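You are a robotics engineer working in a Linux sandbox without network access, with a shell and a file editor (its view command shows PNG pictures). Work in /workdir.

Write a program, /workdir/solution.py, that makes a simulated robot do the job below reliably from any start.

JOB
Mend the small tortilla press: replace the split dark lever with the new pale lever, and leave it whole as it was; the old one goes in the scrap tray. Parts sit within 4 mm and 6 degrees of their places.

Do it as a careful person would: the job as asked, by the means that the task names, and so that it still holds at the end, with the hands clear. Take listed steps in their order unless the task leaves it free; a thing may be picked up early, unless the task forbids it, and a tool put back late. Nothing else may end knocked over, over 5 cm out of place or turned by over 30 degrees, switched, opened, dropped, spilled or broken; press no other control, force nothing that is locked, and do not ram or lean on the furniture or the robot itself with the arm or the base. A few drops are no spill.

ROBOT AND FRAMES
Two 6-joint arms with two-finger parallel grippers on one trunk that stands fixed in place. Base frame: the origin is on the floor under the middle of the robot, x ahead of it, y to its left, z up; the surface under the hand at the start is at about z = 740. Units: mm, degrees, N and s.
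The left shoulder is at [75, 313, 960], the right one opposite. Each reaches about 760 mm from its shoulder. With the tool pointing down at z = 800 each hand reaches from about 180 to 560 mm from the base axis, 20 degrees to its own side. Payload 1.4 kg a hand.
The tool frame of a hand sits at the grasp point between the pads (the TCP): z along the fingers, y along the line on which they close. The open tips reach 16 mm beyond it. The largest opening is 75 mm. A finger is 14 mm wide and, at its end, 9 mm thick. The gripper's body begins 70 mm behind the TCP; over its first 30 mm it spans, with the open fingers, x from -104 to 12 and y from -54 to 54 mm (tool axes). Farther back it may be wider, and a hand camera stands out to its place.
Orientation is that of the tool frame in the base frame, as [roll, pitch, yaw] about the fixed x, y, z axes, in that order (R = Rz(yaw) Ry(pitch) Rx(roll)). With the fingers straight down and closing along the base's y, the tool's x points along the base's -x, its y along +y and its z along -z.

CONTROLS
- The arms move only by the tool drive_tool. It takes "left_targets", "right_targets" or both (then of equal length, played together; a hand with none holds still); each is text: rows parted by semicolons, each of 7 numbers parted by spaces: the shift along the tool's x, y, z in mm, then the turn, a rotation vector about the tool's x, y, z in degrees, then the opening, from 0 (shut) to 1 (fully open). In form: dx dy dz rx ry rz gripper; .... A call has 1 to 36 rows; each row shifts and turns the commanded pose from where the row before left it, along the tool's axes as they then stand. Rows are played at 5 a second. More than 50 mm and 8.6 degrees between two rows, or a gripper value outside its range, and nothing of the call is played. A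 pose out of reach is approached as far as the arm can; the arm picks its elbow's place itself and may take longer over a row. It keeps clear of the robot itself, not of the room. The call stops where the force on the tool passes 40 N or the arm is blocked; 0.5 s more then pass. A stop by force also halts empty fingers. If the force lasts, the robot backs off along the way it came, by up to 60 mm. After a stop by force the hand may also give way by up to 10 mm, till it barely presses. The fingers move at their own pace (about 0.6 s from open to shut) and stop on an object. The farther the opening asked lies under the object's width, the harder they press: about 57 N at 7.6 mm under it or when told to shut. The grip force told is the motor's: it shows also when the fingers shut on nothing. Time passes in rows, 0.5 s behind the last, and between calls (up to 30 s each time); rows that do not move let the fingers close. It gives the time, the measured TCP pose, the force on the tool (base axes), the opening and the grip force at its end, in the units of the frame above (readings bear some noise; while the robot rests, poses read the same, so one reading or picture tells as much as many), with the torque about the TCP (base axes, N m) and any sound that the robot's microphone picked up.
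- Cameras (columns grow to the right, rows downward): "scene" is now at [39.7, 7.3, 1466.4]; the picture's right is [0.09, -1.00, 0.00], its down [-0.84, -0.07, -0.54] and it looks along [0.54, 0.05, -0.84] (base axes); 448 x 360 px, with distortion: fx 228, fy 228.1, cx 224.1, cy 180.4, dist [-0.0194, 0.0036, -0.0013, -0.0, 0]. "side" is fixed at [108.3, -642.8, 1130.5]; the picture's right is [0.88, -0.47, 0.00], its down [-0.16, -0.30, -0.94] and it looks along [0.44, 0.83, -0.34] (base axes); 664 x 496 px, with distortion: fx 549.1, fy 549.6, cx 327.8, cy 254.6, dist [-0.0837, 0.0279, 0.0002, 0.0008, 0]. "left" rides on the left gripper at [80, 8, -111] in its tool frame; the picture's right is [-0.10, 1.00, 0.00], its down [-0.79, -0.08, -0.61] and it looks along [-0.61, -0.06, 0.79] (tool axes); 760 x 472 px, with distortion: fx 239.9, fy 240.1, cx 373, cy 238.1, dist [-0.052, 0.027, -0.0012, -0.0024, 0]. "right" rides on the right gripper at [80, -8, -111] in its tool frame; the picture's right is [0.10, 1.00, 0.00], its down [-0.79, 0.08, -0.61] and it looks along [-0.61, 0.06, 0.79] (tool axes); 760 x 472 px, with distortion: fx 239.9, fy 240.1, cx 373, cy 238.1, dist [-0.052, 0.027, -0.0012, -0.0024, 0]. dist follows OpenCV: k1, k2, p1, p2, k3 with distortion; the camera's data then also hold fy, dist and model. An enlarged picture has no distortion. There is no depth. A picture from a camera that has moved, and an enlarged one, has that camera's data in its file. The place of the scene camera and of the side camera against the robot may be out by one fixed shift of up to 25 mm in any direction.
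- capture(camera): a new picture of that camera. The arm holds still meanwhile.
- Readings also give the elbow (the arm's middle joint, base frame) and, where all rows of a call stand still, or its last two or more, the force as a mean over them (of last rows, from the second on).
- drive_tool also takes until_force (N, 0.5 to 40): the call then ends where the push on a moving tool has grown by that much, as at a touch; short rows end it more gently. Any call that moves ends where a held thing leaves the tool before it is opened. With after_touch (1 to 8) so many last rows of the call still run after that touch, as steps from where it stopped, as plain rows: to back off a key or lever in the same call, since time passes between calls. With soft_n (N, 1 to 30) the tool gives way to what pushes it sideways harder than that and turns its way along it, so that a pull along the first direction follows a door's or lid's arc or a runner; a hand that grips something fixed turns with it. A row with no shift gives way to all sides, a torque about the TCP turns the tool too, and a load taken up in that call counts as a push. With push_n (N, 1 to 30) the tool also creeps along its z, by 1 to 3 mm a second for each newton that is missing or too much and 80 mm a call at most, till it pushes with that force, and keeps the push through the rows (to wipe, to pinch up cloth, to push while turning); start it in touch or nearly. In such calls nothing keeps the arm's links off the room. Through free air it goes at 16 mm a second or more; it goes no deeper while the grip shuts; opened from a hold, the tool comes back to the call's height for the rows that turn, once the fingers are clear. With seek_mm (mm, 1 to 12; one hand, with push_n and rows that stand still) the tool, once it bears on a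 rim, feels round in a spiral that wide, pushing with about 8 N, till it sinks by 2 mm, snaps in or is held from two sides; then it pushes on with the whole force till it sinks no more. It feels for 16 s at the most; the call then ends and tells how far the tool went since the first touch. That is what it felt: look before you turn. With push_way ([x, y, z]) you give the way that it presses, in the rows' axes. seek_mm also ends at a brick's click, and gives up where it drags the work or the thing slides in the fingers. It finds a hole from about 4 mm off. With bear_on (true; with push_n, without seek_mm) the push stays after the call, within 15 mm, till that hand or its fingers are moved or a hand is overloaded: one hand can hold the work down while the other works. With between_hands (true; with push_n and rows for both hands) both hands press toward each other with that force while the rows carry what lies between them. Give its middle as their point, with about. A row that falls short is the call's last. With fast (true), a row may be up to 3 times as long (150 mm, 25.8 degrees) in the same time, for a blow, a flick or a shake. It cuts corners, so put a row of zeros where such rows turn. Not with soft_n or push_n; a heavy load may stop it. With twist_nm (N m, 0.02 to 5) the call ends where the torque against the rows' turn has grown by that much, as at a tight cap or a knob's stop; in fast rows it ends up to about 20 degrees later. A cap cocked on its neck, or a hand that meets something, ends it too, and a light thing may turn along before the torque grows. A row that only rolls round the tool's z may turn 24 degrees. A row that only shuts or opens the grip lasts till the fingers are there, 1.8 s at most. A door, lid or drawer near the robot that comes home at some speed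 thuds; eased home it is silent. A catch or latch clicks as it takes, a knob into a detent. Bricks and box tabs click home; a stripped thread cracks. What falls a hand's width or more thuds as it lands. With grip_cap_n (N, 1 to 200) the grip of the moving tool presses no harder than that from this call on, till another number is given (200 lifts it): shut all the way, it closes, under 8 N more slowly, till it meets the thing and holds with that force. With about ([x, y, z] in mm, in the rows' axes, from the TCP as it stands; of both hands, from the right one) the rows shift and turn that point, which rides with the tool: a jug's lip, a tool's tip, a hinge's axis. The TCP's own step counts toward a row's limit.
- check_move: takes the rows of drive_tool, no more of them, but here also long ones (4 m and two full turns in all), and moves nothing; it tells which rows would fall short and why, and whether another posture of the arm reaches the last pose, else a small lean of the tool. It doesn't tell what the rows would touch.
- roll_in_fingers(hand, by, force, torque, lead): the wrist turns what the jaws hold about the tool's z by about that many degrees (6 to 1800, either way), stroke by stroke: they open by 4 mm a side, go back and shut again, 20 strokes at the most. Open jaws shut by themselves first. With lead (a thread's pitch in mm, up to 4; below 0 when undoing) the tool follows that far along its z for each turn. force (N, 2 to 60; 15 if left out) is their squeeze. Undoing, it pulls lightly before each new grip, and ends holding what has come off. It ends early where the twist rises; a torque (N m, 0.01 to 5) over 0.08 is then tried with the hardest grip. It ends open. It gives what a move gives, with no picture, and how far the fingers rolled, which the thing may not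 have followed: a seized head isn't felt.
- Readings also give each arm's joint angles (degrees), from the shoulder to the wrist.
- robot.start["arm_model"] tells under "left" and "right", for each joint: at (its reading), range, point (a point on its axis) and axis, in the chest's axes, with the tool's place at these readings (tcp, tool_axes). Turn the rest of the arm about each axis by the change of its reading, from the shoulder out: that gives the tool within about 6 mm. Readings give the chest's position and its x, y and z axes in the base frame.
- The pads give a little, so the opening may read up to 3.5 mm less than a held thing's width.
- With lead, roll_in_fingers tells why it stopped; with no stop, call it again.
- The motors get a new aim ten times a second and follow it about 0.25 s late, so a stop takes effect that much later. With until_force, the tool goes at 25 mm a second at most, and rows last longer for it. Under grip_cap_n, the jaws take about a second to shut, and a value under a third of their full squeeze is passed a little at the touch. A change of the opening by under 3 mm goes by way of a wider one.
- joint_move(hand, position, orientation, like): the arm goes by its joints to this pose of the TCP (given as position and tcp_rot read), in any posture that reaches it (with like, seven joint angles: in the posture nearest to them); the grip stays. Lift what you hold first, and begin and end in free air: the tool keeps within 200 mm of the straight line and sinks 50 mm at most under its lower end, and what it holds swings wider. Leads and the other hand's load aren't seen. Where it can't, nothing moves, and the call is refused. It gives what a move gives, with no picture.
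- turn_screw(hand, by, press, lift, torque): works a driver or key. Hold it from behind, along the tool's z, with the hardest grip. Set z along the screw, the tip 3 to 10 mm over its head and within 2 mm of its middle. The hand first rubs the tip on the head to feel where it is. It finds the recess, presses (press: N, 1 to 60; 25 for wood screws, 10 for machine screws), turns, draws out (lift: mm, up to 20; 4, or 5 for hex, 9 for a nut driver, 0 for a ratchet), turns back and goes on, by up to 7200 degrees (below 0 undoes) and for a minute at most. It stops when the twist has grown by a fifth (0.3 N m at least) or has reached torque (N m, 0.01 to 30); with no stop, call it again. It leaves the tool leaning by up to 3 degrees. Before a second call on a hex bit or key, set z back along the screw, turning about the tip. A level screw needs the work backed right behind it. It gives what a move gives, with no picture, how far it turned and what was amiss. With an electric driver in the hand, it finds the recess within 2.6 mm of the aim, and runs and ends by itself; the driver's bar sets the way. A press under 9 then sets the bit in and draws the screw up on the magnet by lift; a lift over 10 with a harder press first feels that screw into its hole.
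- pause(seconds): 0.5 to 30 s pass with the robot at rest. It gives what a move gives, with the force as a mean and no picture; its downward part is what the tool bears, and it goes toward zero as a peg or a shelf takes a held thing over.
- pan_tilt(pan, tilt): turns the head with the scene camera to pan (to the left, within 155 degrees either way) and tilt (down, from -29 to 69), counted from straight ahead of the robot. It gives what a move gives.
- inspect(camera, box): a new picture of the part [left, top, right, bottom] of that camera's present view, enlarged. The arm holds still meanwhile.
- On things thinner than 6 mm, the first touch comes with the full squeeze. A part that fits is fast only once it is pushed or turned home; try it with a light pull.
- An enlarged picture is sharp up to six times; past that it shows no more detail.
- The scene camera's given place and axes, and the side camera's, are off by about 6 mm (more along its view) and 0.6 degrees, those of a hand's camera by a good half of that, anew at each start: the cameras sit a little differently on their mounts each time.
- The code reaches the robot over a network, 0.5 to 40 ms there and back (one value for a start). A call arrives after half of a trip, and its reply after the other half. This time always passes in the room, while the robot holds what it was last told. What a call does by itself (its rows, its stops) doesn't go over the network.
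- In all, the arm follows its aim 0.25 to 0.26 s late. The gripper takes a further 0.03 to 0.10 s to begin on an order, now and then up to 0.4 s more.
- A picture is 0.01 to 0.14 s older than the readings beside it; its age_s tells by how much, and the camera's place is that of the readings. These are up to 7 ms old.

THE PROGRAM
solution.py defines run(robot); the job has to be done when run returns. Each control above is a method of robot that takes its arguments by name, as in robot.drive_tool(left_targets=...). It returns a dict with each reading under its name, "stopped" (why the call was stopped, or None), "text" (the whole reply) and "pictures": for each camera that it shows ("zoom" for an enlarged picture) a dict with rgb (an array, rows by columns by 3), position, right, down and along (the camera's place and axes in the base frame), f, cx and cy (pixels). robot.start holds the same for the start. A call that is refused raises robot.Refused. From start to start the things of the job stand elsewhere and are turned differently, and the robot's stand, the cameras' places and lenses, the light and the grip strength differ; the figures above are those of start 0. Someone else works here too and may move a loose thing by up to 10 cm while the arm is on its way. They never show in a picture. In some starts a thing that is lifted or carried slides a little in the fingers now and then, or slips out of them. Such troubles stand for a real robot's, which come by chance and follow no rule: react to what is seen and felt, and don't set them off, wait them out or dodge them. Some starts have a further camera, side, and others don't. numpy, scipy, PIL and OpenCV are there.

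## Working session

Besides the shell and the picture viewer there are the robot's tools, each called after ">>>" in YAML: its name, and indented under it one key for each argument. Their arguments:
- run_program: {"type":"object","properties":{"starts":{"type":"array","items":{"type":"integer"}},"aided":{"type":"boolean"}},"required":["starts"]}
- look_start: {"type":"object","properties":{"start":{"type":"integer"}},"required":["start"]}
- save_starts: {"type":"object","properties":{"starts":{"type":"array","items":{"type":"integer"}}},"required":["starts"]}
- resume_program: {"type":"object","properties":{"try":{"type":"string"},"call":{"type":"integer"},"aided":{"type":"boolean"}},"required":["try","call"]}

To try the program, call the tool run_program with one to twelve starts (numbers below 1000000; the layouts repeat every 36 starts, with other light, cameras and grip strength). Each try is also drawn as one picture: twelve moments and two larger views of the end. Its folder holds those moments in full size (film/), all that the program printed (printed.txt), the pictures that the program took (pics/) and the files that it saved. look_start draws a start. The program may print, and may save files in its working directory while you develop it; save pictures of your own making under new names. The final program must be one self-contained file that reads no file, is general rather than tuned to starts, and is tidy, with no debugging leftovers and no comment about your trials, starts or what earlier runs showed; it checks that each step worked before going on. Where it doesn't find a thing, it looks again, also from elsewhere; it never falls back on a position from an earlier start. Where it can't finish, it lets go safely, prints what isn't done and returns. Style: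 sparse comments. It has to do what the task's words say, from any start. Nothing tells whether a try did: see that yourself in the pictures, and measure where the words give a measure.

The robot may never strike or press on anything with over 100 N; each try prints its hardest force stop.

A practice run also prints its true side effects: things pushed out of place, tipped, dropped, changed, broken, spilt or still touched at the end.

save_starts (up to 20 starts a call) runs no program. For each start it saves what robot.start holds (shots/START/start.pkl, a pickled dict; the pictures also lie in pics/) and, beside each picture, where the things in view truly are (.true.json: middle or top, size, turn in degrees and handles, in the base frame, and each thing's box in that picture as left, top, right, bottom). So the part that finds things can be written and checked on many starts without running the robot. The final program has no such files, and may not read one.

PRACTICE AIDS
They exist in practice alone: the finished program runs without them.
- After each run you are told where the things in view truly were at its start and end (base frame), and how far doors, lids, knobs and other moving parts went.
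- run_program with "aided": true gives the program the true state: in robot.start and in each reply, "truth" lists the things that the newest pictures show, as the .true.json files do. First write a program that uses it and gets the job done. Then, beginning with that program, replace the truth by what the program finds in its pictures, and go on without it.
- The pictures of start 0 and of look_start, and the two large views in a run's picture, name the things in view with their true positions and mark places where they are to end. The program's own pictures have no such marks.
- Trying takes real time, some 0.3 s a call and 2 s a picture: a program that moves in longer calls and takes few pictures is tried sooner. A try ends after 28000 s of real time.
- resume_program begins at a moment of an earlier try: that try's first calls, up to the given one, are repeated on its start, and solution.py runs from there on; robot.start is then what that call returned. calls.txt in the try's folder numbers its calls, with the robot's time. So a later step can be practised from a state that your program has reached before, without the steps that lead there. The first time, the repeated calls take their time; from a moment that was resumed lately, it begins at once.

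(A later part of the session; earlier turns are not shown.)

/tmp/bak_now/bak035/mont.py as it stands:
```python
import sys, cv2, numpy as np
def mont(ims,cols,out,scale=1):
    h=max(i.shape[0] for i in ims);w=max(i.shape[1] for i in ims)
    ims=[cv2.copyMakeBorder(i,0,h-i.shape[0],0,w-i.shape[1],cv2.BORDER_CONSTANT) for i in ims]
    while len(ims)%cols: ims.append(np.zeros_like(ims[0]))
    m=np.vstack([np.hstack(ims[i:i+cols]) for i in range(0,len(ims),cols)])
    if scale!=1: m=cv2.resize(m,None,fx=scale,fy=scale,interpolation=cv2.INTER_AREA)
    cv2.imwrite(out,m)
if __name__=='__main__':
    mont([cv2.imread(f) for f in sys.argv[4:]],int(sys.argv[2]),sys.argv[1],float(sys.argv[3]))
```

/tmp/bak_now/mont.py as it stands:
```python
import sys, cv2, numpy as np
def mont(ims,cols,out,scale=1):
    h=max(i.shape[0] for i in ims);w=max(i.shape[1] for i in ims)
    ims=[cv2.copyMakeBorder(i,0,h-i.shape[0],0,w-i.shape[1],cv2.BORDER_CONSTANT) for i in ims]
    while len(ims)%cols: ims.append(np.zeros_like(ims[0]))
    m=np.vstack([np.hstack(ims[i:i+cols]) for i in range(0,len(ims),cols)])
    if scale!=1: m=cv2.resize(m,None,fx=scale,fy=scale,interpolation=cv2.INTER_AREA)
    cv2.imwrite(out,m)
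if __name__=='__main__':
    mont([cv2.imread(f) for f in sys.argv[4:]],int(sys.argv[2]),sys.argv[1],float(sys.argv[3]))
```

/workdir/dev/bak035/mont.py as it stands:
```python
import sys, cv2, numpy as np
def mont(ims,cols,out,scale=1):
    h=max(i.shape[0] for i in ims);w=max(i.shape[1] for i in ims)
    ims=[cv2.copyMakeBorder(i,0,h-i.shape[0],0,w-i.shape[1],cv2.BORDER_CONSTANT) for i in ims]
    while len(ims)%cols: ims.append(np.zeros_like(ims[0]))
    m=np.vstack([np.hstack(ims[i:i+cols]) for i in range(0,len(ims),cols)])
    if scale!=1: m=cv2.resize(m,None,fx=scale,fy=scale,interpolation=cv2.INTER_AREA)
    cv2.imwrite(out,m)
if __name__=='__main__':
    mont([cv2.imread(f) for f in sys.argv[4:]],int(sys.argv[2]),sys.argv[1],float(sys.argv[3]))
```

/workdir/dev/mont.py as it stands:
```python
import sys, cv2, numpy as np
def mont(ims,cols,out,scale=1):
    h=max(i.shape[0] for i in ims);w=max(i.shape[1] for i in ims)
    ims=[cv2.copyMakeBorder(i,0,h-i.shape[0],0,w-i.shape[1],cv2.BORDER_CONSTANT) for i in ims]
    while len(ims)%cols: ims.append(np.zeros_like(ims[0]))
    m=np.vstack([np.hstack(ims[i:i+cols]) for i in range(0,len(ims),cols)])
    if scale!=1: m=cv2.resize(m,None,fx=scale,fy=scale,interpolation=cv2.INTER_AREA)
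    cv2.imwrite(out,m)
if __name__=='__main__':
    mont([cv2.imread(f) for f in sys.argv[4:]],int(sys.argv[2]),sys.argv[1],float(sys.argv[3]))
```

>>> run_program:
  starts: [348,349,350,351,352,353,354,355,356,357,358,359]
  aided: false

```text
start 348: the program ran to its end; ended at 586 s after 319 calls; force stops 0; side effects: none; picture: runs/065_start348/film.png
truly, at the start (base frame, mm): small tortilla press middle [558.0, 182.0, 798.0], turned -101.0 degrees; new pale lever middle [506.0, -64.0, 754.0], turned 170.0 degrees; red-knobbed pivot pin middle [574.0, 301.0, 838.0], turned -101.0 degrees; split dark lever middle [555.0, 167.0, 838.0], turned -101.0 degrees; mend tray top [512.0, -200.0, 744.0], turned -90.0 degrees; small tortilla press lid middle [558.0, 190.0, 797.0], turned to -0.0 degrees (shut 0.0, open 105.0); scrap tray middle [512.0, -200.0, 757.0], turned -90.0 degrees
truly, at the end (base frame, mm): small tortilla press middle [534.0, 189.0, 798.0], turned -101.0 degrees; new pale lever middle [532.0, 174.0, 838.0], turned -101.0 degrees; red-knobbed pivot pin middle [550.0, 308.0, 838.0], turned -101.0 degrees; split dark lever middle [521.0, -196.0, 758.0], turned -179.0 degrees; mend tray top [512.0, -200.0, 744.0], turned -90.0 degrees; small tortilla press lid middle [534.0, 198.0, 797.0], turned to -0.0 degrees (shut 0.0, open 105.0)
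truly, parts that move: small tortilla press lid turns from 0 (shut) to 105 (open) degrees: -0 at the start, -0 to 1.6 on the way, -0 at the end
Setback: the pale lever isn't between the cheeks.
Done: the pale lever is pinned in the press and the dark one lies in the scrap tray.

start 349: the program ran to its end; ended at 399 s after 228 calls; force stops 0; side effects: none; picture: runs/065_start349/film.png
truly, at the start (base frame, mm): small tortilla press middle [519.0, 202.0, 798.0], turned -60.0 degrees; new pale lever middle [469.0, -42.0, 754.0], turned -7.0 degrees; red-knobbed pivot pin middle [451.0, 301.0, 838.0], turned -60.0 degrees; split dark lever middle [527.0, 188.0, 838.0], turned -60.0 degrees; mend tray top [512.0, -150.0, 744.0], turned -90.0 degrees; small tortilla press lid middle [513.0, 208.0, 797.0], turned to -0.0 degrees (shut 0.0, open 105.0); scrap tray middle [512.0, -150.0, 757.0], turned -90.0 degrees
truly, at the end (base frame, mm): small tortilla press middle [519.0, 202.0, 798.0], turned -60.0 degrees; new pale lever middle [528.0, 188.0, 838.0], turned -60.0 degrees; red-knobbed pivot pin middle [451.0, 301.0, 838.0], turned -60.0 degrees; split dark lever middle [515.0, -148.0, 758.0], turned 1.0 degrees; mend tray top [512.0, -150.0, 744.0], turned -90.0 degrees; small tortilla press lid middle [513.0, 208.0, 797.0], turned to -0.0 degrees (shut 0.0, open 105.0)
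truly, parts that move: small tortilla press lid turns from 0 (shut) to 105 (open) degrees: -0 at the start, -0 to -0 on the way, -0 at the end
Done: the pale lever is pinned in the press and the dark one lies in the scrap tray.

start 350: the program ran to its end; ended at 473 s after 252 calls; force stops 0; side effects: none; picture: runs/065_start350/film.png
truly, at the start (base frame, mm): small tortilla press middle [392.0, 113.0, 798.0], turned -138.0 degrees; new pale lever middle [399.0, -107.0, 754.0], turned -1.0 degrees; red-knobbed pivot pin middle [476.0, 199.0, 838.0], turned -138.0 degrees; split dark lever middle [381.0, 102.0, 838.0], turned -138.0 degrees; mend tray top [412.0, -200.0, 744.0], turned -90.0 degrees; small tortilla press lid middle [397.0, 119.0, 797.0], turned to -0.0 degrees (shut 0.0, open 105.0); scrap tray middle [412.0, -200.0, 757.0], turned -90.0 degrees; leaflet middle [737.0, 36.0, 873.0], turned -93.0 degrees
truly, at the end (base frame, mm): small tortilla press middle [392.0, 113.0, 798.0], turned -138.0 degrees; new pale lever middle [381.0, 102.0, 838.0], turned -139.0 degrees; red-knobbed pivot pin middle [476.0, 199.0, 838.0], turned -138.0 degrees; split dark lever middle [411.0, -195.0, 758.0], turned 177.0 degrees; mend tray top [411.0, -192.0, 744.0], turned -92.0 degrees; scrap tray middle [411.0, -192.0, 757.0], turned -92.0 degrees; small tortilla press lid middle [397.0, 119.0, 797.0], turned to -0.0 degrees (shut 0.0, open 105.0)
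truly, parts that move: small tortilla press lid turns from 0 (shut) to 105 (open) degrees: -0 at the start, -0 to -0 on the way, -0 at the end
Setback: the pale lever has left the fingers.
Done: the pale lever is pinned in the press and the dark one lies in the scrap tray.

start 351: the program ran to its end; ended at 480 s after 244 calls; force stops 0; side effects: none; picture: runs/065_start351/film.png
truly, at the start (base frame, mm): small tortilla press middle [519.0, 181.0, 798.0], turned -83.0 degrees; new pale lever middle [434.0, -73.0, 754.0], turned -1.0 degrees; red-knobbed pivot pin middle [497.0, 299.0, 838.0], turned -83.0 degrees; split dark lever middle [521.0, 166.0, 838.0], turned -83.0 degrees; mend tray top [462.0, -200.0, 744.0], turned -90.0 degrees; small tortilla press lid middle [516.0, 189.0, 797.0], turned to -0.0 degrees (shut 0.0, open 105.0); scrap tray middle [462.0, -200.0, 757.0], turned -90.0 degrees
truly, at the end (base frame, mm): small tortilla press middle [519.0, 181.0, 798.0], turned -83.0 degrees; new pale lever middle [521.0, 165.0, 838.0], turned -84.0 degrees; red-knobbed pivot pin middle [498.0, 299.0, 838.0], turned -83.0 degrees; split dark lever middle [465.0, -202.0, 758.0], turned -180.0 degrees; mend tray top [462.0, -200.0, 744.0], turned -90.0 degrees; scrap tray middle [462.0, -200.0, 757.0], turned -90.0 degrees; small tortilla press lid middle [516.0, 189.0, 797.0], turned to -0.0 degrees (shut 0.0, open 105.0)
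truly, parts that move: small tortilla press lid turns from 0 (shut) to 105 (open) degrees: -0 at the start, -0 to -0 on the way, -0 at the end
Setback: the dark lever isn't where it was.
Done: the pale lever is pinned in the press and the dark one lies in the scrap tray.

start 352: the program ran to its end; ended at 564 s after 299 calls; force stops 0; side effects: none; picture: runs/065_start352/film.png
truly, at the start (base frame, mm): small tortilla press middle [479.0, 64.0, 798.0], turned -73.0 degrees; new pale lever middle [546.0, -175.0, 754.0], turned -2.0 degrees; red-knobbed pivot pin middle [436.0, 176.0, 838.0], turned -73.0 degrees; split dark lever middle [483.0, 49.0, 838.0], turned -73.0 degrees; mend tray top [512.0, -300.0, 744.0], turned -90.0 degrees; scrap tray middle [512.0, -300.0, 757.0], turned -90.0 degrees; small tortilla press lid middle [475.0, 71.0, 797.0], turned to -0.0 degrees (shut 0.0, open 105.0)
truly, at the end (base frame, mm): small tortilla press middle [479.0, 64.0, 798.0], turned -73.0 degrees; new pale lever middle [484.0, 49.0, 838.0], turned -73.0 degrees; red-knobbed pivot pin middle [436.0, 177.0, 838.0], turned -73.0 degrees; split dark lever middle [519.0, -296.0, 758.0], turned 179.0 degrees; mend tray top [512.0, -300.0, 744.0], turned -90.0 degrees; scrap tray middle [512.0, -300.0, 757.0], turned -90.0 degrees
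truly, parts that move: small tortilla press lid turns from 0 (shut) to 105 (open) degrees: -0 at the start, -0 to -0 on the way, -0 at the end
Setback: the pale lever isn't where it was.
Setback: the pale lever has left the fingers.
Done: the pale lever is pinned in the press and the dark one lies in the scrap tray.

start 353: the program ran to its end; ended at 326 s after 185 calls; force stops 0; side effects: none; picture: runs/065_start353/film.png
truly, at the start (base frame, mm): small tortilla press middle [477.0, 212.0, 798.0], turned -57.0 degrees; new pale lever middle [435.0, -8.0, 754.0], turned 9.0 degrees; red-knobbed pivot pin middle [405.0, 308.0, 838.0], turned -57.0 degrees; split dark lever middle [486.0, 199.0, 838.0], turned -57.0 degrees; mend tray top [462.0, -150.0, 744.0], turned -90.0 degrees; small tortilla press lid middle [471.0, 217.0, 797.0], turned to -0.0 degrees (shut 0.0, open 105.0); scrap tray middle [462.0, -150.0, 757.0], turned -90.0 degrees
truly, at the end (base frame, mm): small tortilla press middle [477.0, 212.0, 798.0], turned -57.0 degrees; new pale lever middle [486.0, 199.0, 838.0], turned -57.0 degrees; red-knobbed pivot pin middle [405.0, 308.0, 838.0], turned -57.0 degrees; split dark lever middle [470.0, -151.0, 758.0], turned 0.0 degrees; mend tray top [462.0, -150.0, 744.0], turned -90.0 degrees; small tortilla press lid middle [471.0, 217.0, 797.0], turned to -0.0 degrees (shut 0.0, open 105.0); scrap tray middle [462.0, -150.0, 757.0], turned -90.0 degrees
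truly, parts that move: small tortilla press lid turns from 0 (shut) to 105 (open) degrees: -0 at the start, -0 to -0 on the way, -0 at the end
Done: the pale lever is pinned in the press and the dark one lies in the scrap tray.

start 354: the program ran to its end; ended at 492 s after 291 calls; force stops 0; side effects: none; picture: runs/065_start354/film.png
truly, at the start (base frame, mm): small tortilla press middle [495.0, 195.0, 798.0], turned -58.0 degrees; new pale lever middle [423.0, -37.0, 754.0], turned -8.0 degrees; red-knobbed pivot pin middle [424.0, 292.0, 838.0], turned -58.0 degrees; split dark lever middle [504.0, 182.0, 838.0], turned -58.0 degrees; mend tray top [462.0, -150.0, 744.0], turned -90.0 degrees; small tortilla press lid middle [489.0, 200.0, 797.0], turned to -0.0 degrees (shut 0.0, open 105.0); scrap tray middle [462.0, -150.0, 757.0], turned -90.0 degrees
truly, at the end (base frame, mm): small tortilla press middle [495.0, 195.0, 798.0], turned -58.0 degrees; new pale lever middle [503.0, 181.0, 838.0], turned -58.0 degrees; red-knobbed pivot pin middle [424.0, 292.0, 838.0], turned -58.0 degrees; split dark lever middle [466.0, -148.0, 758.0], turned 3.0 degrees; mend tray top [462.0, -150.0, 744.0], turned -90.0 degrees; small tortilla press lid middle [489.0, 200.0, 797.0], turned to -0.0 degrees (shut 0.0, open 105.0)
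truly, parts that move: small tortilla press lid turns from 0 (shut) to 105 (open) degrees: -0 at the start, -0 to -0 on the way, -0 at the end
Done: the pale lever is pinned in the press and the dark one lies in the scrap tray.

start 355: the program ran to its end; ended at 574 s after 305 calls; force stops 0; side effects: none; picture: runs/065_start355/film.png
truly, at the start (base frame, mm): small tortilla press middle [507.0, 127.0, 798.0], turned -74.0 degrees; new pale lever middle [440.0, -79.0, 754.0], turned 5.0 degrees; red-knobbed pivot pin middle [466.0, 240.0, 838.0], turned -74.0 degrees; split dark lever middle [512.0, 112.0, 838.0], turned -74.0 degrees; mend tray top [462.0, -250.0, 744.0], turned -90.0 degrees; scrap tray middle [462.0, -250.0, 757.0], turned -90.0 degrees; small tortilla press lid middle [503.0, 134.0, 797.0], turned to -0.0 degrees (shut 0.0, open 105.0)
truly, at the end (base frame, mm): small tortilla press middle [507.0, 127.0, 798.0], turned -74.0 degrees; new pale lever middle [512.0, 112.0, 838.0], turned -74.0 degrees; red-knobbed pivot pin middle [466.0, 240.0, 838.0], turned -74.0 degrees; split dark lever middle [469.0, -249.0, 758.0], turned -179.0 degrees; mend tray top [462.0, -250.0, 744.0], turned -90.0 degrees; scrap tray middle [462.0, -250.0, 757.0], turned -90.0 degrees
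truly, parts that move: small tortilla press lid turns from 0 (shut) to 105 (open) degrees: -0 at the start, -0 to -0 on the way, -0 at the end
Setback: the pale lever isn't where it was.
Setback: the left arm fell short: stopped in row 10 (left hand): the held thing left the tool; the commanded pose is now the measured one.
Done: the pale lever is pinned in the press and the dark one lies in the scrap tray.

start 356: the program ran to its end; ended at 346 s after 188 calls; force stops 0; side effects: none; picture: runs/065_start356/film.png
truly, at the start (base frame, mm): small tortilla press middle [504.0, 104.0, 798.0], turned -97.0 degrees; new pale lever middle [440.0, -124.0, 754.0], turned 6.0 degrees; red-knobbed pivot pin middle [511.0, 224.0, 838.0], turned -97.0 degrees; split dark lever middle [502.0, 88.0, 838.0], turned -97.0 degrees; mend tray top [462.0, -250.0, 744.0], turned -90.0 degrees; small tortilla press lid middle [503.0, 112.0, 797.0], turned to -0.0 degrees (shut 0.0, open 105.0); scrap tray middle [462.0, -250.0, 757.0], turned -90.0 degrees
truly, at the end (base frame, mm): small tortilla press middle [504.0, 104.0, 798.0], turned -97.0 degrees; new pale lever middle [502.0, 88.0, 838.0], turned -98.0 degrees; red-knobbed pivot pin middle [511.0, 224.0, 838.0], turned -98.0 degrees; split dark lever middle [468.0, -252.0, 758.0], turned 180.0 degrees; mend tray top [462.0, -250.0, 744.0], turned -90.0 degrees; scrap tray middle [462.0, -250.0, 757.0], turned -90.0 degrees
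truly, parts that move: small tortilla press lid turns from 0 (shut) to 105 (open) degrees: -0 at the start, -0 to -0 on the way, -0 at the end
Done: the pale lever is pinned in the press and the dark one lies in the scrap tray.

start 357: the program ran to its end; ended at 452 s after 243 calls; force stops 0; side effects: none; picture: runs/065_start357/film.png
truly, at the start (base frame, mm): small tortilla press middle [405.0, 92.0, 798.0], turned -62.0 degrees; new pale lever middle [464.0, -123.0, 754.0], turned -2.0 degrees; red-knobbed pivot pin middle [341.0, 194.0, 838.0], turned -62.0 degrees; split dark lever middle [412.0, 78.0, 838.0], turned -62.0 degrees; mend tray top [412.0, -250.0, 744.0], turned -90.0 degrees; small tortilla press lid middle [400.0, 98.0, 797.0], turned to -0.0 degrees (shut 0.0, open 105.0); scrap tray middle [412.0, -250.0, 757.0], turned -90.0 degrees
truly, at the end (base frame, mm): small tortilla press middle [405.0, 92.0, 798.0], turned -62.0 degrees; new pale lever middle [412.0, 78.0, 838.0], turned -62.0 degrees; red-knobbed pivot pin middle [342.0, 194.0, 838.0], turned -62.0 degrees; split dark lever middle [413.0, -250.0, 758.0], turned -180.0 degrees; mend tray top [412.0, -250.0, 744.0], turned -90.0 degrees; scrap tray middle [412.0, -250.0, 757.0], turned -90.0 degrees
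truly, parts that move: small tortilla press lid turns from 0 (shut) to 105 (open) degrees: -0 at the start, -0 to -0 on the way, -0 at the end
Setback: the dark lever doesn't come up.
Done: the pale lever is pinned in the press and the dark one lies in the scrap tray.

start 358: the program ran to its end; ended at 418 s after 228 calls; force stops 0; side effects: none; picture: runs/065_start358/film.png
truly, at the start (base frame, mm): small tortilla press middle [430.0, 34.0, 798.0], turned -87.0 degrees; new pale lever middle [392.0, -198.0, 754.0], turned 0.0 degrees; red-knobbed pivot pin middle [415.0, 153.0, 838.0], turned -87.0 degrees; split dark lever middle [431.0, 19.0, 838.0], turned -87.0 degrees; mend tray top [412.0, -300.0, 744.0], turned -90.0 degrees; scrap tray middle [412.0, -300.0, 757.0], turned -90.0 degrees; small tortilla press lid middle [428.0, 42.0, 797.0], turned to -0.0 degrees (shut 0.0, open 105.0)
truly, at the end (base frame, mm): small tortilla press middle [430.0, 34.0, 798.0], turned -87.0 degrees; new pale lever middle [431.0, 18.0, 838.0], turned -87.0 degrees; red-knobbed pivot pin middle [416.0, 153.0, 838.0], turned -87.0 degrees; split dark lever middle [411.0, -302.0, 758.0], turned -180.0 degrees; mend tray top [412.0, -300.0, 744.0], turned -90.0 degrees; scrap tray middle [412.0, -300.0, 757.0], turned -90.0 degrees
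truly, parts that move: small tortilla press lid turns from 0 (shut) to 105 (open) degrees: -0 at the start, -0 to -0 on the way, -0 at the end
Done: the pale lever is pinned in the press and the dark one lies in the scrap tray.

start 359: the program ran to its end; ended at 889 s after 388 calls; force stops 0; side effects: mend tray was pushed out of place; picture: runs/065_start359/film.png
truly, at the start (base frame, mm): small tortilla press middle [357.0, 62.0, 798.0], turned -83.0 degrees; new pale lever middle [351.0, -132.0, 754.0], turned -5.0 degrees; red-knobbed pivot pin middle [334.0, 180.0, 838.0], turned -83.0 degrees; split dark lever middle [359.0, 47.0, 838.0], turned -83.0 degrees; mend tray top [362.0, -250.0, 744.0], turned -90.0 degrees; scrap tray middle [362.0, -250.0, 757.0], turned -90.0 degrees; small tortilla press lid middle [354.0, 70.0, 797.0], turned to -0.0 degrees (shut 0.0, open 105.0)
truly, at the end (base frame, mm): small tortilla press middle [357.0, 62.0, 798.0], turned -83.0 degrees; new pale lever middle [336.0, -115.0, 754.0], turned 7.0 degrees; red-knobbed pivot pin middle [280.0, 174.0, 835.0], turned -83.0 degrees; split dark lever middle [366.0, -180.0, 758.0], turned -172.0 degrees; mend tray top [367.0, -178.0, 744.0], turned -83.0 degrees; scrap tray middle [367.0, -178.0, 757.0], turned -83.0 degrees
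truly, parts that move: small tortilla press lid turns from 0 (shut) to 105 (open) degrees: -0 at the start, -0 to -0 on the way, -0 at the end
Setback: the right arm fell short: stopped in row 10 (right hand): the held thing left the tool; the commanded pose is now the measured one.
Setback: the left arm fell short: stopped in row 10 (left hand): the held thing left the tool; the commanded pose is now the measured one.
Setback: the fingers missed the pale lever.
Setback: the pale lever isn't where it was.
Setback: the pale lever had to be shoved free.
Setback: the left arm fell short: out of reach.
Setback: the left arm fell short: out of reach.
Setback: the left arm fell short: out of reach.
Setback: the left arm fell short: out of reach.
Setback: the fingers missed the pale lever.
Setback: the pale lever had to be shoved free.
Setback: the left arm fell short: out of reach.
Not done: the pale lever isn't seen in its place; the pin isn't seen to be home.
```

>>> run_program:
  starts: [360,361,362,363,364,365,366,367,368,369,370,371]
  aided: false

```text
start 360: the program ran to its end; ended at 374 s after 210 calls; force stops 0; side effects: none; picture: runs/066_start360/film.png
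truly, at the start (base frame, mm): small tortilla press middle [483.0, 148.0, 798.0], turned -110.0 degrees; new pale lever middle [479.0, -69.0, 754.0], turned -178.0 degrees; red-knobbed pivot pin middle [517.0, 264.0, 838.0], turned -111.0 degrees; split dark lever middle [477.0, 134.0, 838.0], turned -110.0 degrees; mend tray top [462.0, -200.0, 744.0], turned -90.0 degrees; scrap tray middle [462.0, -200.0, 757.0], turned -90.0 degrees; small tortilla press lid middle [484.0, 156.0, 797.0], turned to -0.0 degrees (shut 0.0, open 105.0)
truly, at the end (base frame, mm): small tortilla press middle [483.0, 148.0, 798.0], turned -110.0 degrees; new pale lever middle [477.0, 134.0, 838.0], turned -111.0 degrees; red-knobbed pivot pin middle [517.0, 264.0, 838.0], turned -110.0 degrees; split dark lever middle [464.0, -202.0, 758.0], turned 180.0 degrees; mend tray top [462.0, -200.0, 744.0], turned -90.0 degrees; scrap tray middle [462.0, -200.0, 757.0], turned -90.0 degrees; small tortilla press lid middle [484.0, 156.0, 797.0], turned to -0.0 degrees (shut 0.0, open 105.0)
truly, parts that move: small tortilla press lid turns from 0 (shut) to 105 (open) degrees: -0 at the start, -0 to -0 on the way, -0 at the end
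Done: the pale lever is pinned in the press and the dark one lies in the scrap tray.

start 361: the program ran to its end; ended at 367 s after 201 calls; force stops 0; side effects: none; picture: runs/066_start361/film.png
truly, at the start (base frame, mm): small tortilla press middle [545.0, 126.0, 798.0], turned -54.0 degrees; new pale lever middle [547.0, -87.0, 754.0], turned -2.0 degrees; red-knobbed pivot pin middle [467.0, 218.0, 838.0], turned -54.0 degrees; split dark lever middle [554.0, 114.0, 838.0], turned -54.0 degrees; mend tray top [512.0, -200.0, 744.0], turned -90.0 degrees; small tortilla press lid middle [538.0, 132.0, 797.0], turned to -0.0 degrees (shut 0.0, open 105.0); scrap tray middle [512.0, -200.0, 757.0], turned -90.0 degrees
truly, at the end (base frame, mm): small tortilla press middle [545.0, 126.0, 798.0], turned -54.0 degrees; new pale lever middle [555.0, 114.0, 838.0], turned -54.0 degrees; red-knobbed pivot pin middle [467.0, 218.0, 838.0], turned -54.0 degrees; split dark lever middle [516.0, -198.0, 758.0], turned -180.0 degrees; mend tray top [512.0, -200.0, 744.0], turned -90.0 degrees; scrap tray middle [512.0, -200.0, 757.0], turned -90.0 degrees
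truly, parts that move: small tortilla press lid turns from 0 (shut) to 105 (open) degrees: -0 at the start, -0 to -0 on the way, -0 at the end
Done: the pale lever is pinned in the press and the dark one lies in the scrap tray.

start 362: the program ran to its end; ended at 382 s after 216 calls; force stops 0; side effects: none; picture: runs/066_start362/film.png
truly, at the start (base frame, mm): small tortilla press middle [336.0, 96.0, 798.0], turned -125.0 degrees; new pale lever middle [329.0, -152.0, 754.0], turned -4.0 degrees; red-knobbed pivot pin middle [398.0, 199.0, 838.0], turned -125.0 degrees; split dark lever middle [327.0, 83.0, 838.0], turned -125.0 degrees; mend tray top [362.0, -250.0, 744.0], turned -90.0 degrees; small tortilla press lid middle [339.0, 103.0, 797.0], turned to -0.0 degrees (shut 0.0, open 105.0); scrap tray middle [362.0, -250.0, 757.0], turned -90.0 degrees; leaflet middle [655.0, 67.0, 873.0], turned -88.0 degrees
truly, at the end (base frame, mm): small tortilla press middle [336.0, 96.0, 798.0], turned -125.0 degrees; new pale lever middle [327.0, 83.0, 838.0], turned -126.0 degrees; red-knobbed pivot pin middle [399.0, 198.0, 838.0], turned -125.0 degrees; split dark lever middle [372.0, -243.0, 758.0], turned 180.0 degrees; mend tray top [362.0, -250.0, 744.0], turned -90.0 degrees; scrap tray middle [362.0, -250.0, 757.0], turned -90.0 degrees; small tortilla press lid middle [339.0, 103.0, 797.0], turned to -0.0 degrees (shut 0.0, open 105.0)
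truly, parts that move: small tortilla press lid turns from 0 (shut) to 105 (open) degrees: -0 at the start, -0 to -0 on the way, -0 at the end
Done: the pale lever is pinned in the press and the dark one lies in the scrap tray.

start 363: the program ran to its end; ended at 543 s after 292 calls; force stops 0; side effects: none; picture: runs/066_start363/film.png
truly, at the start (base frame, mm): small tortilla press middle [461.0, 182.0, 798.0], turned -111.0 degrees; new pale lever middle [457.0, -48.0, 754.0], turned 3.0 degrees; red-knobbed pivot pin middle [496.0, 297.0, 838.0], turned -111.0 degrees; split dark lever middle [455.0, 167.0, 838.0], turned -111.0 degrees; mend tray top [462.0, -150.0, 744.0], turned -90.0 degrees; small tortilla press lid middle [462.0, 190.0, 797.0], turned to -0.0 degrees (shut 0.0, open 105.0); scrap tray middle [462.0, -150.0, 757.0], turned -90.0 degrees
truly, at the end (base frame, mm): small tortilla press middle [461.0, 182.0, 798.0], turned -111.0 degrees; new pale lever middle [456.0, 167.0, 838.0], turned -111.0 degrees; red-knobbed pivot pin middle [497.0, 297.0, 838.0], turned -111.0 degrees; split dark lever middle [466.0, -154.0, 758.0], turned 0.0 degrees; mend tray top [462.0, -157.0, 744.0], turned -91.0 degrees; small tortilla press lid middle [462.0, 190.0, 797.0], turned to -0.0 degrees (shut 0.0, open 105.0)
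truly, parts that move: small tortilla press lid turns from 0 (shut) to 105 (open) degrees: -0 at the start, -0 to -0 on the way, -0 at the end
Setback: the pale lever isn't where it was.
Setback: the pale lever had to be shoved free.
Setback: the hand doesn't get to the pale lever.
Done: the pale lever is pinned in the press and the dark one lies in the scrap tray.

start 364: the program ran to its end; ended at 366 s after 219 calls; force stops 0; side effects: none; picture: runs/066_start364/film.png
truly, at the start (base frame, mm): small tortilla press middle [450.0, 128.0, 798.0], turned -93.0 degrees; new pale lever middle [344.0, -94.0, 754.0], turned 6.0 degrees; red-knobbed pivot pin middle [448.0, 249.0, 838.0], turned -93.0 degrees; split dark lever middle [450.0, 113.0, 838.0], turned -93.0 degrees; mend tray top [362.0, -250.0, 744.0], turned -90.0 degrees; scrap tray middle [362.0, -250.0, 757.0], turned -90.0 degrees; small tortilla press lid middle [449.0, 136.0, 797.0], turned to -0.0 degrees (shut 0.0, open 105.0)
truly, at the end (base frame, mm): small tortilla press middle [450.0, 128.0, 798.0], turned -93.0 degrees; new pale lever middle [450.0, 113.0, 838.0], turned -93.0 degrees; red-knobbed pivot pin middle [448.0, 249.0, 838.0], turned -93.0 degrees; split dark lever middle [359.0, -253.0, 758.0], turned 180.0 degrees; mend tray top [362.0, -250.0, 744.0], turned -90.0 degrees; scrap tray middle [362.0, -250.0, 757.0], turned -90.0 degrees; small tortilla press lid middle [449.0, 136.0, 797.0], turned to -0.0 degrees (shut 0.0, open 105.0)
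truly, parts that move: small tortilla press lid turns from 0 (shut) to 105 (open) degrees: -0 at the start, -0 to -0 on the way, -0 at the end
Done: the pale lever is pinned in the press and the dark one lies in the scrap tray.

start 365: the program ran to its end; ended at 463 s after 266 calls; force stops 0; side effects: none; picture: runs/066_start365/film.png
truly, at the start (base frame, mm): small tortilla press middle [525.0, 35.0, 798.0], turned -65.0 degrees; new pale lever middle [562.0, -180.0, 754.0], turned -4.0 degrees; red-knobbed pivot pin middle [465.0, 140.0, 838.0], turned -65.0 degrees; split dark lever middle [531.0, 21.0, 838.0], turned -65.0 degrees; mend tray top [562.0, -300.0, 744.0], turned -90.0 degrees; small tortilla press lid middle [519.0, 42.0, 797.0], turned to -0.0 degrees (shut 0.0, open 105.0); scrap tray middle [562.0, -300.0, 757.0], turned -90.0 degrees
truly, at the end (base frame, mm): small tortilla press middle [525.0, 35.0, 798.0], turned -65.0 degrees; new pale lever middle [532.0, 21.0, 838.0], turned -65.0 degrees; red-knobbed pivot pin middle [466.0, 140.0, 838.0], turned -65.0 degrees; split dark lever middle [567.0, -301.0, 758.0], turned -179.0 degrees; mend tray top [562.0, -300.0, 744.0], turned -90.0 degrees; scrap tray middle [562.0, -300.0, 757.0], turned -90.0 degrees
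truly, parts that move: small tortilla press lid turns from 0 (shut) to 105 (open) degrees: -0 at the start, -0 to -0 on the way, -0 at the end
Setback: the left arm fell short: stopped in row 10 (left hand): the held thing left the tool; the commanded pose is now the measured one.
Done: the pale lever is pinned in the press and the dark one lies in the scrap tray.

start 366: the program ran to its end; ended at 356 s after 200 calls; force stops 0; side effects: none; picture: runs/066_start366/film.png
truly, at the start (base frame, mm): small tortilla press middle [486.0, 176.0, 798.0], turned -93.0 degrees; new pale lever middle [534.0, -15.0, 754.0], turned -2.0 degrees; red-knobbed pivot pin middle [483.0, 297.0, 838.0], turned -93.0 degrees; split dark lever middle [485.0, 161.0, 838.0], turned -93.0 degrees; mend tray top [512.0, -150.0, 744.0], turned -90.0 degrees; small tortilla press lid middle [484.0, 185.0, 797.0], turned to -0.0 degrees (shut 0.0, open 105.0); scrap tray middle [512.0, -150.0, 757.0], turned -90.0 degrees
truly, at the end (base frame, mm): small tortilla press middle [486.0, 176.0, 798.0], turned -93.0 degrees; new pale lever middle [486.0, 161.0, 838.0], turned -93.0 degrees; red-knobbed pivot pin middle [484.0, 297.0, 838.0], turned -93.0 degrees; split dark lever middle [523.0, -148.0, 758.0], turned -180.0 degrees; mend tray top [512.0, -150.0, 744.0], turned -90.0 degrees; small tortilla press lid middle [484.0, 185.0, 797.0], turned to -0.0 degrees (shut 0.0, open 105.0)
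truly, parts that move: small tortilla press lid turns from 0 (shut) to 105 (open) degrees: -0 at the start, -0 to -0 on the way, -0 at the end
Done: the pale lever is pinned in the press and the dark one lies in the scrap tray.

start 367: the program ran to its end; ended at 357 s after 199 calls; force stops 0; side effects: none; picture: runs/066_start367/film.png
truly, at the start (base frame, mm): small tortilla press middle [397.0, 5.0, 798.0], turned -104.0 degrees; new pale lever middle [446.0, -202.0, 754.0], turned 4.0 degrees; red-knobbed pivot pin middle [418.0, 123.0, 838.0], turned -104.0 degrees; split dark lever middle [393.0, -10.0, 838.0], turned -104.0 degrees; mend tray top [412.0, -300.0, 744.0], turned -90.0 degrees; small tortilla press lid middle [397.0, 13.0, 797.0], turned to -0.0 degrees (shut 0.0, open 105.0); scrap tray middle [412.0, -300.0, 757.0], turned -90.0 degrees
truly, at the end (base frame, mm): small tortilla press middle [397.0, 5.0, 798.0], turned -104.0 degrees; new pale lever middle [394.0, -11.0, 838.0], turned -104.0 degrees; red-knobbed pivot pin middle [418.0, 123.0, 838.0], turned -104.0 degrees; split dark lever middle [407.0, -302.0, 758.0], turned -180.0 degrees; mend tray top [412.0, -300.0, 744.0], turned -90.0 degrees; scrap tray middle [412.0, -300.0, 757.0], turned -90.0 degrees
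truly, parts that move: small tortilla press lid turns from 0 (shut) to 105 (open) degrees: -0 at the start, -0 to -0 on the way, -0 at the end
Done: the pale lever is pinned in the press and the dark one lies in the scrap tray.

start 368: the program ran to its end; ended at 390 s after 228 calls; force stops 0; side effects: none; picture: runs/066_start368/film.png
truly, at the start (base frame, mm): small tortilla press middle [518.0, 199.0, 798.0], turned -40.0 degrees; new pale lever middle [505.0, -39.0, 754.0], turned 174.0 degrees; red-knobbed pivot pin middle [421.0, 271.0, 838.0], turned -40.0 degrees; split dark lever middle [530.0, 189.0, 838.0], turned -40.0 degrees; mend tray top [527.0, -172.0, 744.0], turned 82.0 degrees; scrap tray middle [527.0, -172.0, 757.0], turned 82.0 degrees; small tortilla press lid middle [511.0, 203.0, 797.0], turned to -0.0 degrees (shut 0.0, open 105.0)
truly, at the end (base frame, mm): small tortilla press middle [518.0, 199.0, 798.0], turned -40.0 degrees; new pale lever middle [530.0, 190.0, 838.0], turned -41.0 degrees; red-knobbed pivot pin middle [421.0, 271.0, 838.0], turned -40.0 degrees; split dark lever middle [535.0, -169.0, 758.0], turned -8.0 degrees; mend tray top [527.0, -172.0, 744.0], turned 82.0 degrees; small tortilla press lid middle [510.0, 203.0, 797.0], turned to -0.0 degrees (shut 0.0, open 105.0)
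truly, parts that move: small tortilla press lid turns from 0 (shut) to 105 (open) degrees: -0 at the start, -0 to -0 on the way, -0 at the end
Done: the pale lever is pinned in the press and the dark one lies in the scrap tray.

start 369: the program ran to its end; ended at 445 s after 246 calls; force stops 0; side effects: none; picture: runs/066_start369/film.png
truly, at the start (base frame, mm): small tortilla press middle [496.0, 57.0, 798.0], turned -80.0 degrees; new pale lever middle [536.0, -139.0, 754.0], turned 4.0 degrees; red-knobbed pivot pin middle [466.0, 174.0, 838.0], turned -80.0 degrees; split dark lever middle [499.0, 42.0, 838.0], turned -80.0 degrees; mend tray top [512.0, -250.0, 744.0], turned -90.0 degrees; small tortilla press lid middle [492.0, 65.0, 797.0], turned to -0.0 degrees (shut 0.0, open 105.0); scrap tray middle [512.0, -250.0, 757.0], turned -90.0 degrees
truly, at the end (base frame, mm): small tortilla press middle [496.0, 57.0, 798.0], turned -80.0 degrees; new pale lever middle [498.0, 42.0, 838.0], turned -80.0 degrees; red-knobbed pivot pin middle [466.0, 174.0, 838.0], turned -80.0 degrees; split dark lever middle [524.0, -249.0, 758.0], turned -180.0 degrees; mend tray top [512.0, -250.0, 744.0], turned -90.0 degrees; scrap tray middle [512.0, -250.0, 757.0], turned -90.0 degrees
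truly, parts that move: small tortilla press lid turns from 0 (shut) to 105 (open) degrees: -0 at the start, -0 to -0 on the way, -0 at the end
Setback: the dark lever doesn't come up.
Done: the pale lever is pinned in the press and the dark one lies in the scrap tray.

start 370: the program ran to its end; ended at 440 s after 243 calls; force stops 0; side effects: none; picture: runs/066_start370/film.png
truly, at the start (base frame, mm): small tortilla press middle [562.0, 171.0, 798.0], turned -59.0 degrees; new pale lever middle [500.0, -68.0, 754.0], turned -6.0 degrees; red-knobbed pivot pin middle [493.0, 269.0, 838.0], turned -59.0 degrees; split dark lever middle [569.0, 157.0, 838.0], turned -59.0 degrees; mend tray top [512.0, -200.0, 744.0], turned -90.0 degrees; small tortilla press lid middle [556.0, 177.0, 797.0], turned to -0.0 degrees (shut 0.0, open 105.0); scrap tray middle [512.0, -200.0, 757.0], turned -90.0 degrees
truly, at the end (base frame, mm): small tortilla press middle [562.0, 171.0, 798.0], turned -59.0 degrees; new pale lever middle [570.0, 157.0, 838.0], turned -59.0 degrees; red-knobbed pivot pin middle [493.0, 270.0, 838.0], turned -59.0 degrees; split dark lever middle [518.0, -206.0, 758.0], turned -177.0 degrees; mend tray top [512.0, -200.0, 744.0], turned -90.0 degrees; scrap tray middle [512.0, -200.0, 757.0], turned -90.0 degrees
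truly, parts that move: small tortilla press lid turns from 0 (shut) to 105 (open) degrees: -0 at the start, -0 to -0 on the way, -0 at the end
Setback: the right arm fell short: stopped in row 19 (right hand): the held thing left the tool; the commanded pose is now the measured one.
Done: the pale lever is pinned in the press and the dark one lies in the scrap tray.

start 371: the program ran to its end; ended at 379 s after 223 calls; force stops 0; side effects: none; picture: runs/066_start371/film.png
truly, at the start (base frame, mm): small tortilla press middle [442.0, 5.0, 798.0], turned -56.0 degrees; new pale lever middle [517.0, -234.0, 754.0], turned 2.0 degrees; red-knobbed pivot pin middle [368.0, 99.0, 838.0], turned -56.0 degrees; split dark lever middle [451.0, -8.0, 838.0], turned -56.0 degrees; mend tray top [462.0, -350.0, 744.0], turned -90.0 degrees; small tortilla press lid middle [436.0, 10.0, 797.0], turned to -0.0 degrees (shut 0.0, open 105.0); scrap tray middle [462.0, -350.0, 757.0], turned -90.0 degrees
truly, at the end (base frame, mm): small tortilla press middle [442.0, 5.0, 798.0], turned -56.0 degrees; new pale lever middle [451.0, -7.0, 838.0], turned -56.0 degrees; red-knobbed pivot pin middle [368.0, 100.0, 838.0], turned -56.0 degrees; split dark lever middle [463.0, -350.0, 758.0], turned 0.0 degrees; mend tray top [462.0, -350.0, 744.0], turned -90.0 degrees; scrap tray middle [462.0, -350.0, 757.0], turned -90.0 degrees
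truly, parts that move: small tortilla press lid turns from 0 (shut) to 105 (open) degrees: -0 at the start, -0 to -0 on the way, -0 at the end
Done: the pale lever is pinned in the press and the dark one lies in the scrap tray.
```

View /workdir/runs/065_start359/film.png

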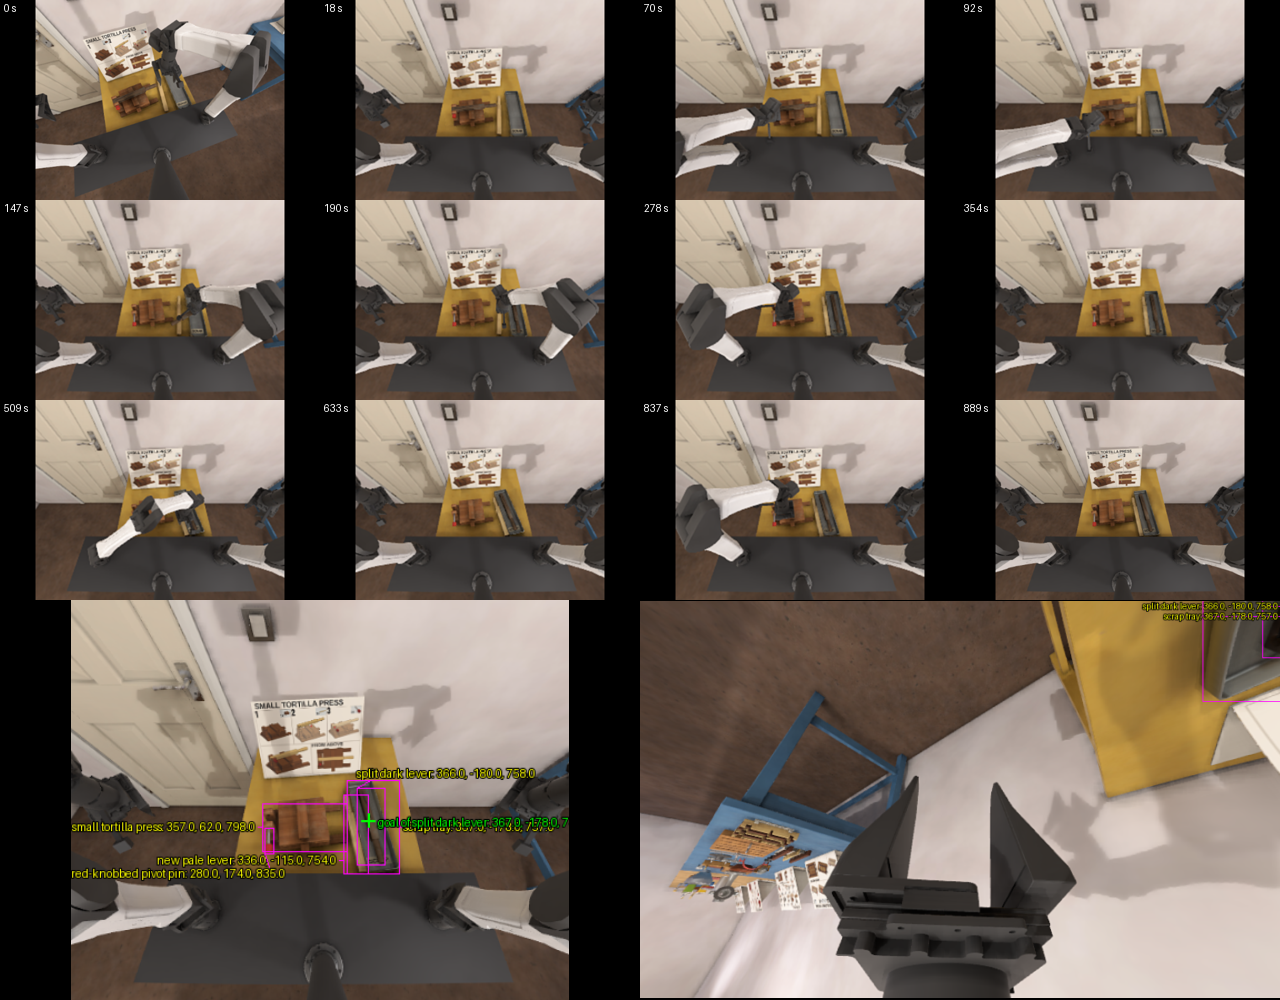

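```bash
cd /workdir/dev; cat lg.py; cat pv.py; ls ../runs/065_start359; ls ../runs/065_start359/pics | wc -l; wc ../runs/065_start359/calls.txt; sed -n 1,5p ../runs/065_start359/calls.txt | cut -c1-300; grep -n -i "reach\|stopped\|joint_move" ../runs/065_start359/calls.txt | cut -c1-220 | head -60
```

```text
import sys,glob,re
d=glob.glob(f'/workdir/runs/{int(sys.argv[1]):03d}_start{sys.argv[2]}')[0]
for l in open(d+'/log.txt'):
    w=l.split()
    if w and w[0].isdigit() and float(sys.argv[3])<=int(w[0])<=float(sys.argv[4]) and (len(sys.argv)<6 or re.search(sys.argv[5],l)):
        print(re.sub(r' +',' ',l.rstrip().split('TRUE')[0]).replace('-0.0','0').replace(' 0.0',' 0')[:150])
import sys,glob,cv2,numpy as np
from mont import mont
d=glob.glob('/workdir/runs/%03d_start%s'%(int(sys.argv[3]),sys.argv[4]))[0]
ims=[]
for n in sys.argv[5].split(','):
    f=glob.glob(d+'/pics/%03d_*.png'%int(n))[0]
    im=cv2.resize(cv2.imread(f),(760,472));cv2.putText(im,f.split('/')[-1][:-4],(5,30),0,1,(0,255,0),2);ims.append(im)
mont(ims,int(sys.argv[1]),'/tmp/m.png',float(sys.argv[2]))
calls.txt
film
film.png
pics
printed.txt
solution.py
220
 388 1552 8445 ../runs/065_start359/calls.txt
1 1.3 s pan_tilt
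2 2.0 s drive_tool
3 2.7 s drive_tool
4 5.5 s drive_tool
5 11.6 s drive_tool
89:89 186.1 s joint_move
90:90 186.8 s joint_move
118:118 246.0 s joint_move
119:119 246.8 s joint_move
222:222 516.2 s joint_move
223:223 516.9 s joint_move
246:246 568.5 s joint_move
247:247 569.2 s joint_move
269:269 619.5 s joint_move
270:270 620.2 s joint_move
293:293 672.9 s joint_move
294:294 673.6 s joint_move
371:371 859.5 s joint_move
372:372 860.2 s joint_move
```

```bash
cd /workdir/dev; sed -n 105,388p ../runs/065_start359/calls.txt | awk '{printf "%s:%d%s ", $1,$2, substr($4,1,1)}'; echo; ls ../runs/065_start359/pics | grep png | tr '\n' ' '; python3 - <<E
import json,glob
for f in sorted(glob.glob('/workdir/runs/065_start359/pics/*.json'))[:1]: print(open(f).read()[:600])
E
```

```text
105:227d 106:227c 107:232d 108:232d 109:232c 110:234d 111:236d 112:237d 113:238d 114:239d 115:242d 116:242c 117:245d 118:246j 119:246j 120:247d 121:248d 122:249d 123:251d 124:259d 125:259i 126:265i 127:267i 128:269i 129:278d 130:279d 131:279c 132:292d 133:299d 134:299d 135:299c 136:304d 137:305d 138:305c 139:317d 140:318d 141:318c 142:322d 143:323d 144:323c 145:325d 146:326d 147:327d 148:333d 149:334d 150:334d 151:336d 152:337d 153:339d 154:344d 155:344i 156:350i 157:354i 158:356i 159:363d 160:364d 161:364c 162:376d 163:382d 164:382d 165:382c 166:387d 167:387d 168:387c 169:389d 170:390d 171:391d 172:392d 173:394d 174:402d 175:402i 176:407i 177:410i 178:413i 179:421d 180:422d 181:422c 182:432d 183:437d 184:438d 185:438c 186:442d 187:443d 188:443c 189:445d 190:446d 191:447d 192:449d 193:450d 194:451d 195:452d 196:453d 197:458d 198:459d 199:461d 200:462d 201:463d 202:464d 203:466d 204:472d 205:472i 206:476i 207:480i 208:482i 209:491d 210:492d 211:492c 212:504d 213:505d 214:505c 215:509d 216:509d 217:509c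 218:511d 219:512d 220:514d 221:515d 222:516j 223:516j 224:517d 225:518d 226:520d 227:521d 228:529d 229:530d 230:530i 231:536i 232:539i 233:540i 234:548d 235:549d 236:549c 237:558d 238:558d 239:558c 240:562d 241:563d 242:563c 243:565d 244:566d 245:567d 246:568j 247:569j 248:569d 249:571d 250:573d 251:573d 252:581d 253:582d 254:582i 255:586i 256:588i 257:590i 258:598d 259:598d 260:598c 261:609d 262:610d 263:610c 264:615d 265:615d 266:615c 267:617d 268:618d 269:619j 270:620j 271:621d 272:622d 273:624d 274:624d 275:632d 276:633d 277:633i 278:638i 279:642i 280:643i 281:651d 282:652d 283:652c 284:661d 285:662d 286:662c 287:666d 288:667d 289:667c 290:670d 291:670d 292:672d 293:672j 294:673j 295:674d 296:675d 297:677d 298:678d 299:686d 300:687d 301:687i 302:693i 303:696i 304:698i 305:706d 306:707d 307:707c 308:717d 309:718d 310:718c 311:723d 312:723d 313:723c 314:725d 315:727d 316:728d 317:729d 318:735d 319:736d 320:737d 321:738d 322:740d 323:741d 324:749d 325:750d 326:750i 327:755i 328:758i 329:760i 330:769d 331:769d 332:769c 333:781d 334:788d 335:789d 336:789c 337:793d 338:794d 339:794c 340:795d 341:797d 342:798d 343:799d 344:801d 345:802d 346:802d 347:806d 348:807d 349:809d 350:810d 351:811d 352:812d 353:814d 354:820d 355:820i 356:825i 357:827i 358:829i 359:837d 360:837d 361:837c 362:848d 363:849d 364:849c 365:853d 366:854d 367:854c 368:856d 369:857d 370:858d 371:859j 372:860j 373:860d 374:862d 375:863d 376:865d 377:866d 378:866d 379:868d 380:869d 381:871d 382:872d 383:880d 384:881d 385:881i 386:885i 387:887i 388:889i 
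000_left.png 000_right.png 000_scene.png 000_side.png 008_scene.png 009_zoom.png 010_zoom.png 012_zoom.png 016_zoom.png 017_right.png 023_zoom.png 024_left.png 028_left.png 032_left.png 037_left.png 043_left.png 047_left.png 056_left.png 064_left.png 070_right.png 073_right.png 085_right.png 088_right.png 090_right.png 100_right.png 103_right.png 120_zoom.png 121_zoom.png 123_zoom.png 124_zoom.png 128_left.png 132_left.png 135_left.png 143_left.png 153_zoom.png 154_zoom.png 155_zoom.png 156_zoom.png 160_left.png 165_right.png 168_right.png 172_right.png 175_right.png 187_zoom.png 188_zoom.png 189_zoom.png 191_zoom.png 194_left.png 199_right.png 202_right.png 210_zoom.png 211_zoom.png 212_zoom.png 213_zoom.png 216_left.png 221_right.png 224_right.png 242_zoom.png 243_zoom.png 244_zoom.png 245_zoom.png 249_left.png 252_left.png 256_left.png 269_zoom.png 270_zoom.png 272_zoom.png 273_zoom.png 276_left.png 279_left.png 282_left.png 295_zoom.png 296_zoom.png 297_zoom.png 298_zoom.png 302_left.png 305_left.png 308_left.png 320_zoom.png 321_zoom.png 322_zoom.png 323_zoom.png 326_left.png 329_left.png 333_left.png 345_zoom.png 346_zoom.png 347_zoom.png 348_zoom.png 352_left.png 355_left.png 358_left.png 372_zoom.png 373_zoom.png 374_zoom.png 375_zoom.png 378_left.png 383_right.png 386_right.png 402_zoom.png 403_zoom.png 404_zoom.png 405_zoom.png 409_left.png 412_left.png 415_left.png 434_zoom.png 435_zoom.png 436_zoom.png 437_zoom.png {"position": [177.7, 468.8, 1112.3], "right": [0.0812, 0.9967, -0.0054], "down": [0.7964, -0.0616, 0.6015], "along": [0.5992, -0.0531, -0.7988], "f": 239.9, "cx": 373.0, "cy": 238.1, "fy": 240.1, "dist": [-0.052, 0.027, -0.0012, -0.0024, 0], "model": "radial", "age_s": 0.042}
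```

```bash
cd /workdir/dev; python3 pv.py 3 0.6 65 359 156,189,213,245,273,298,323,375,405
```

```text
(no output)
```

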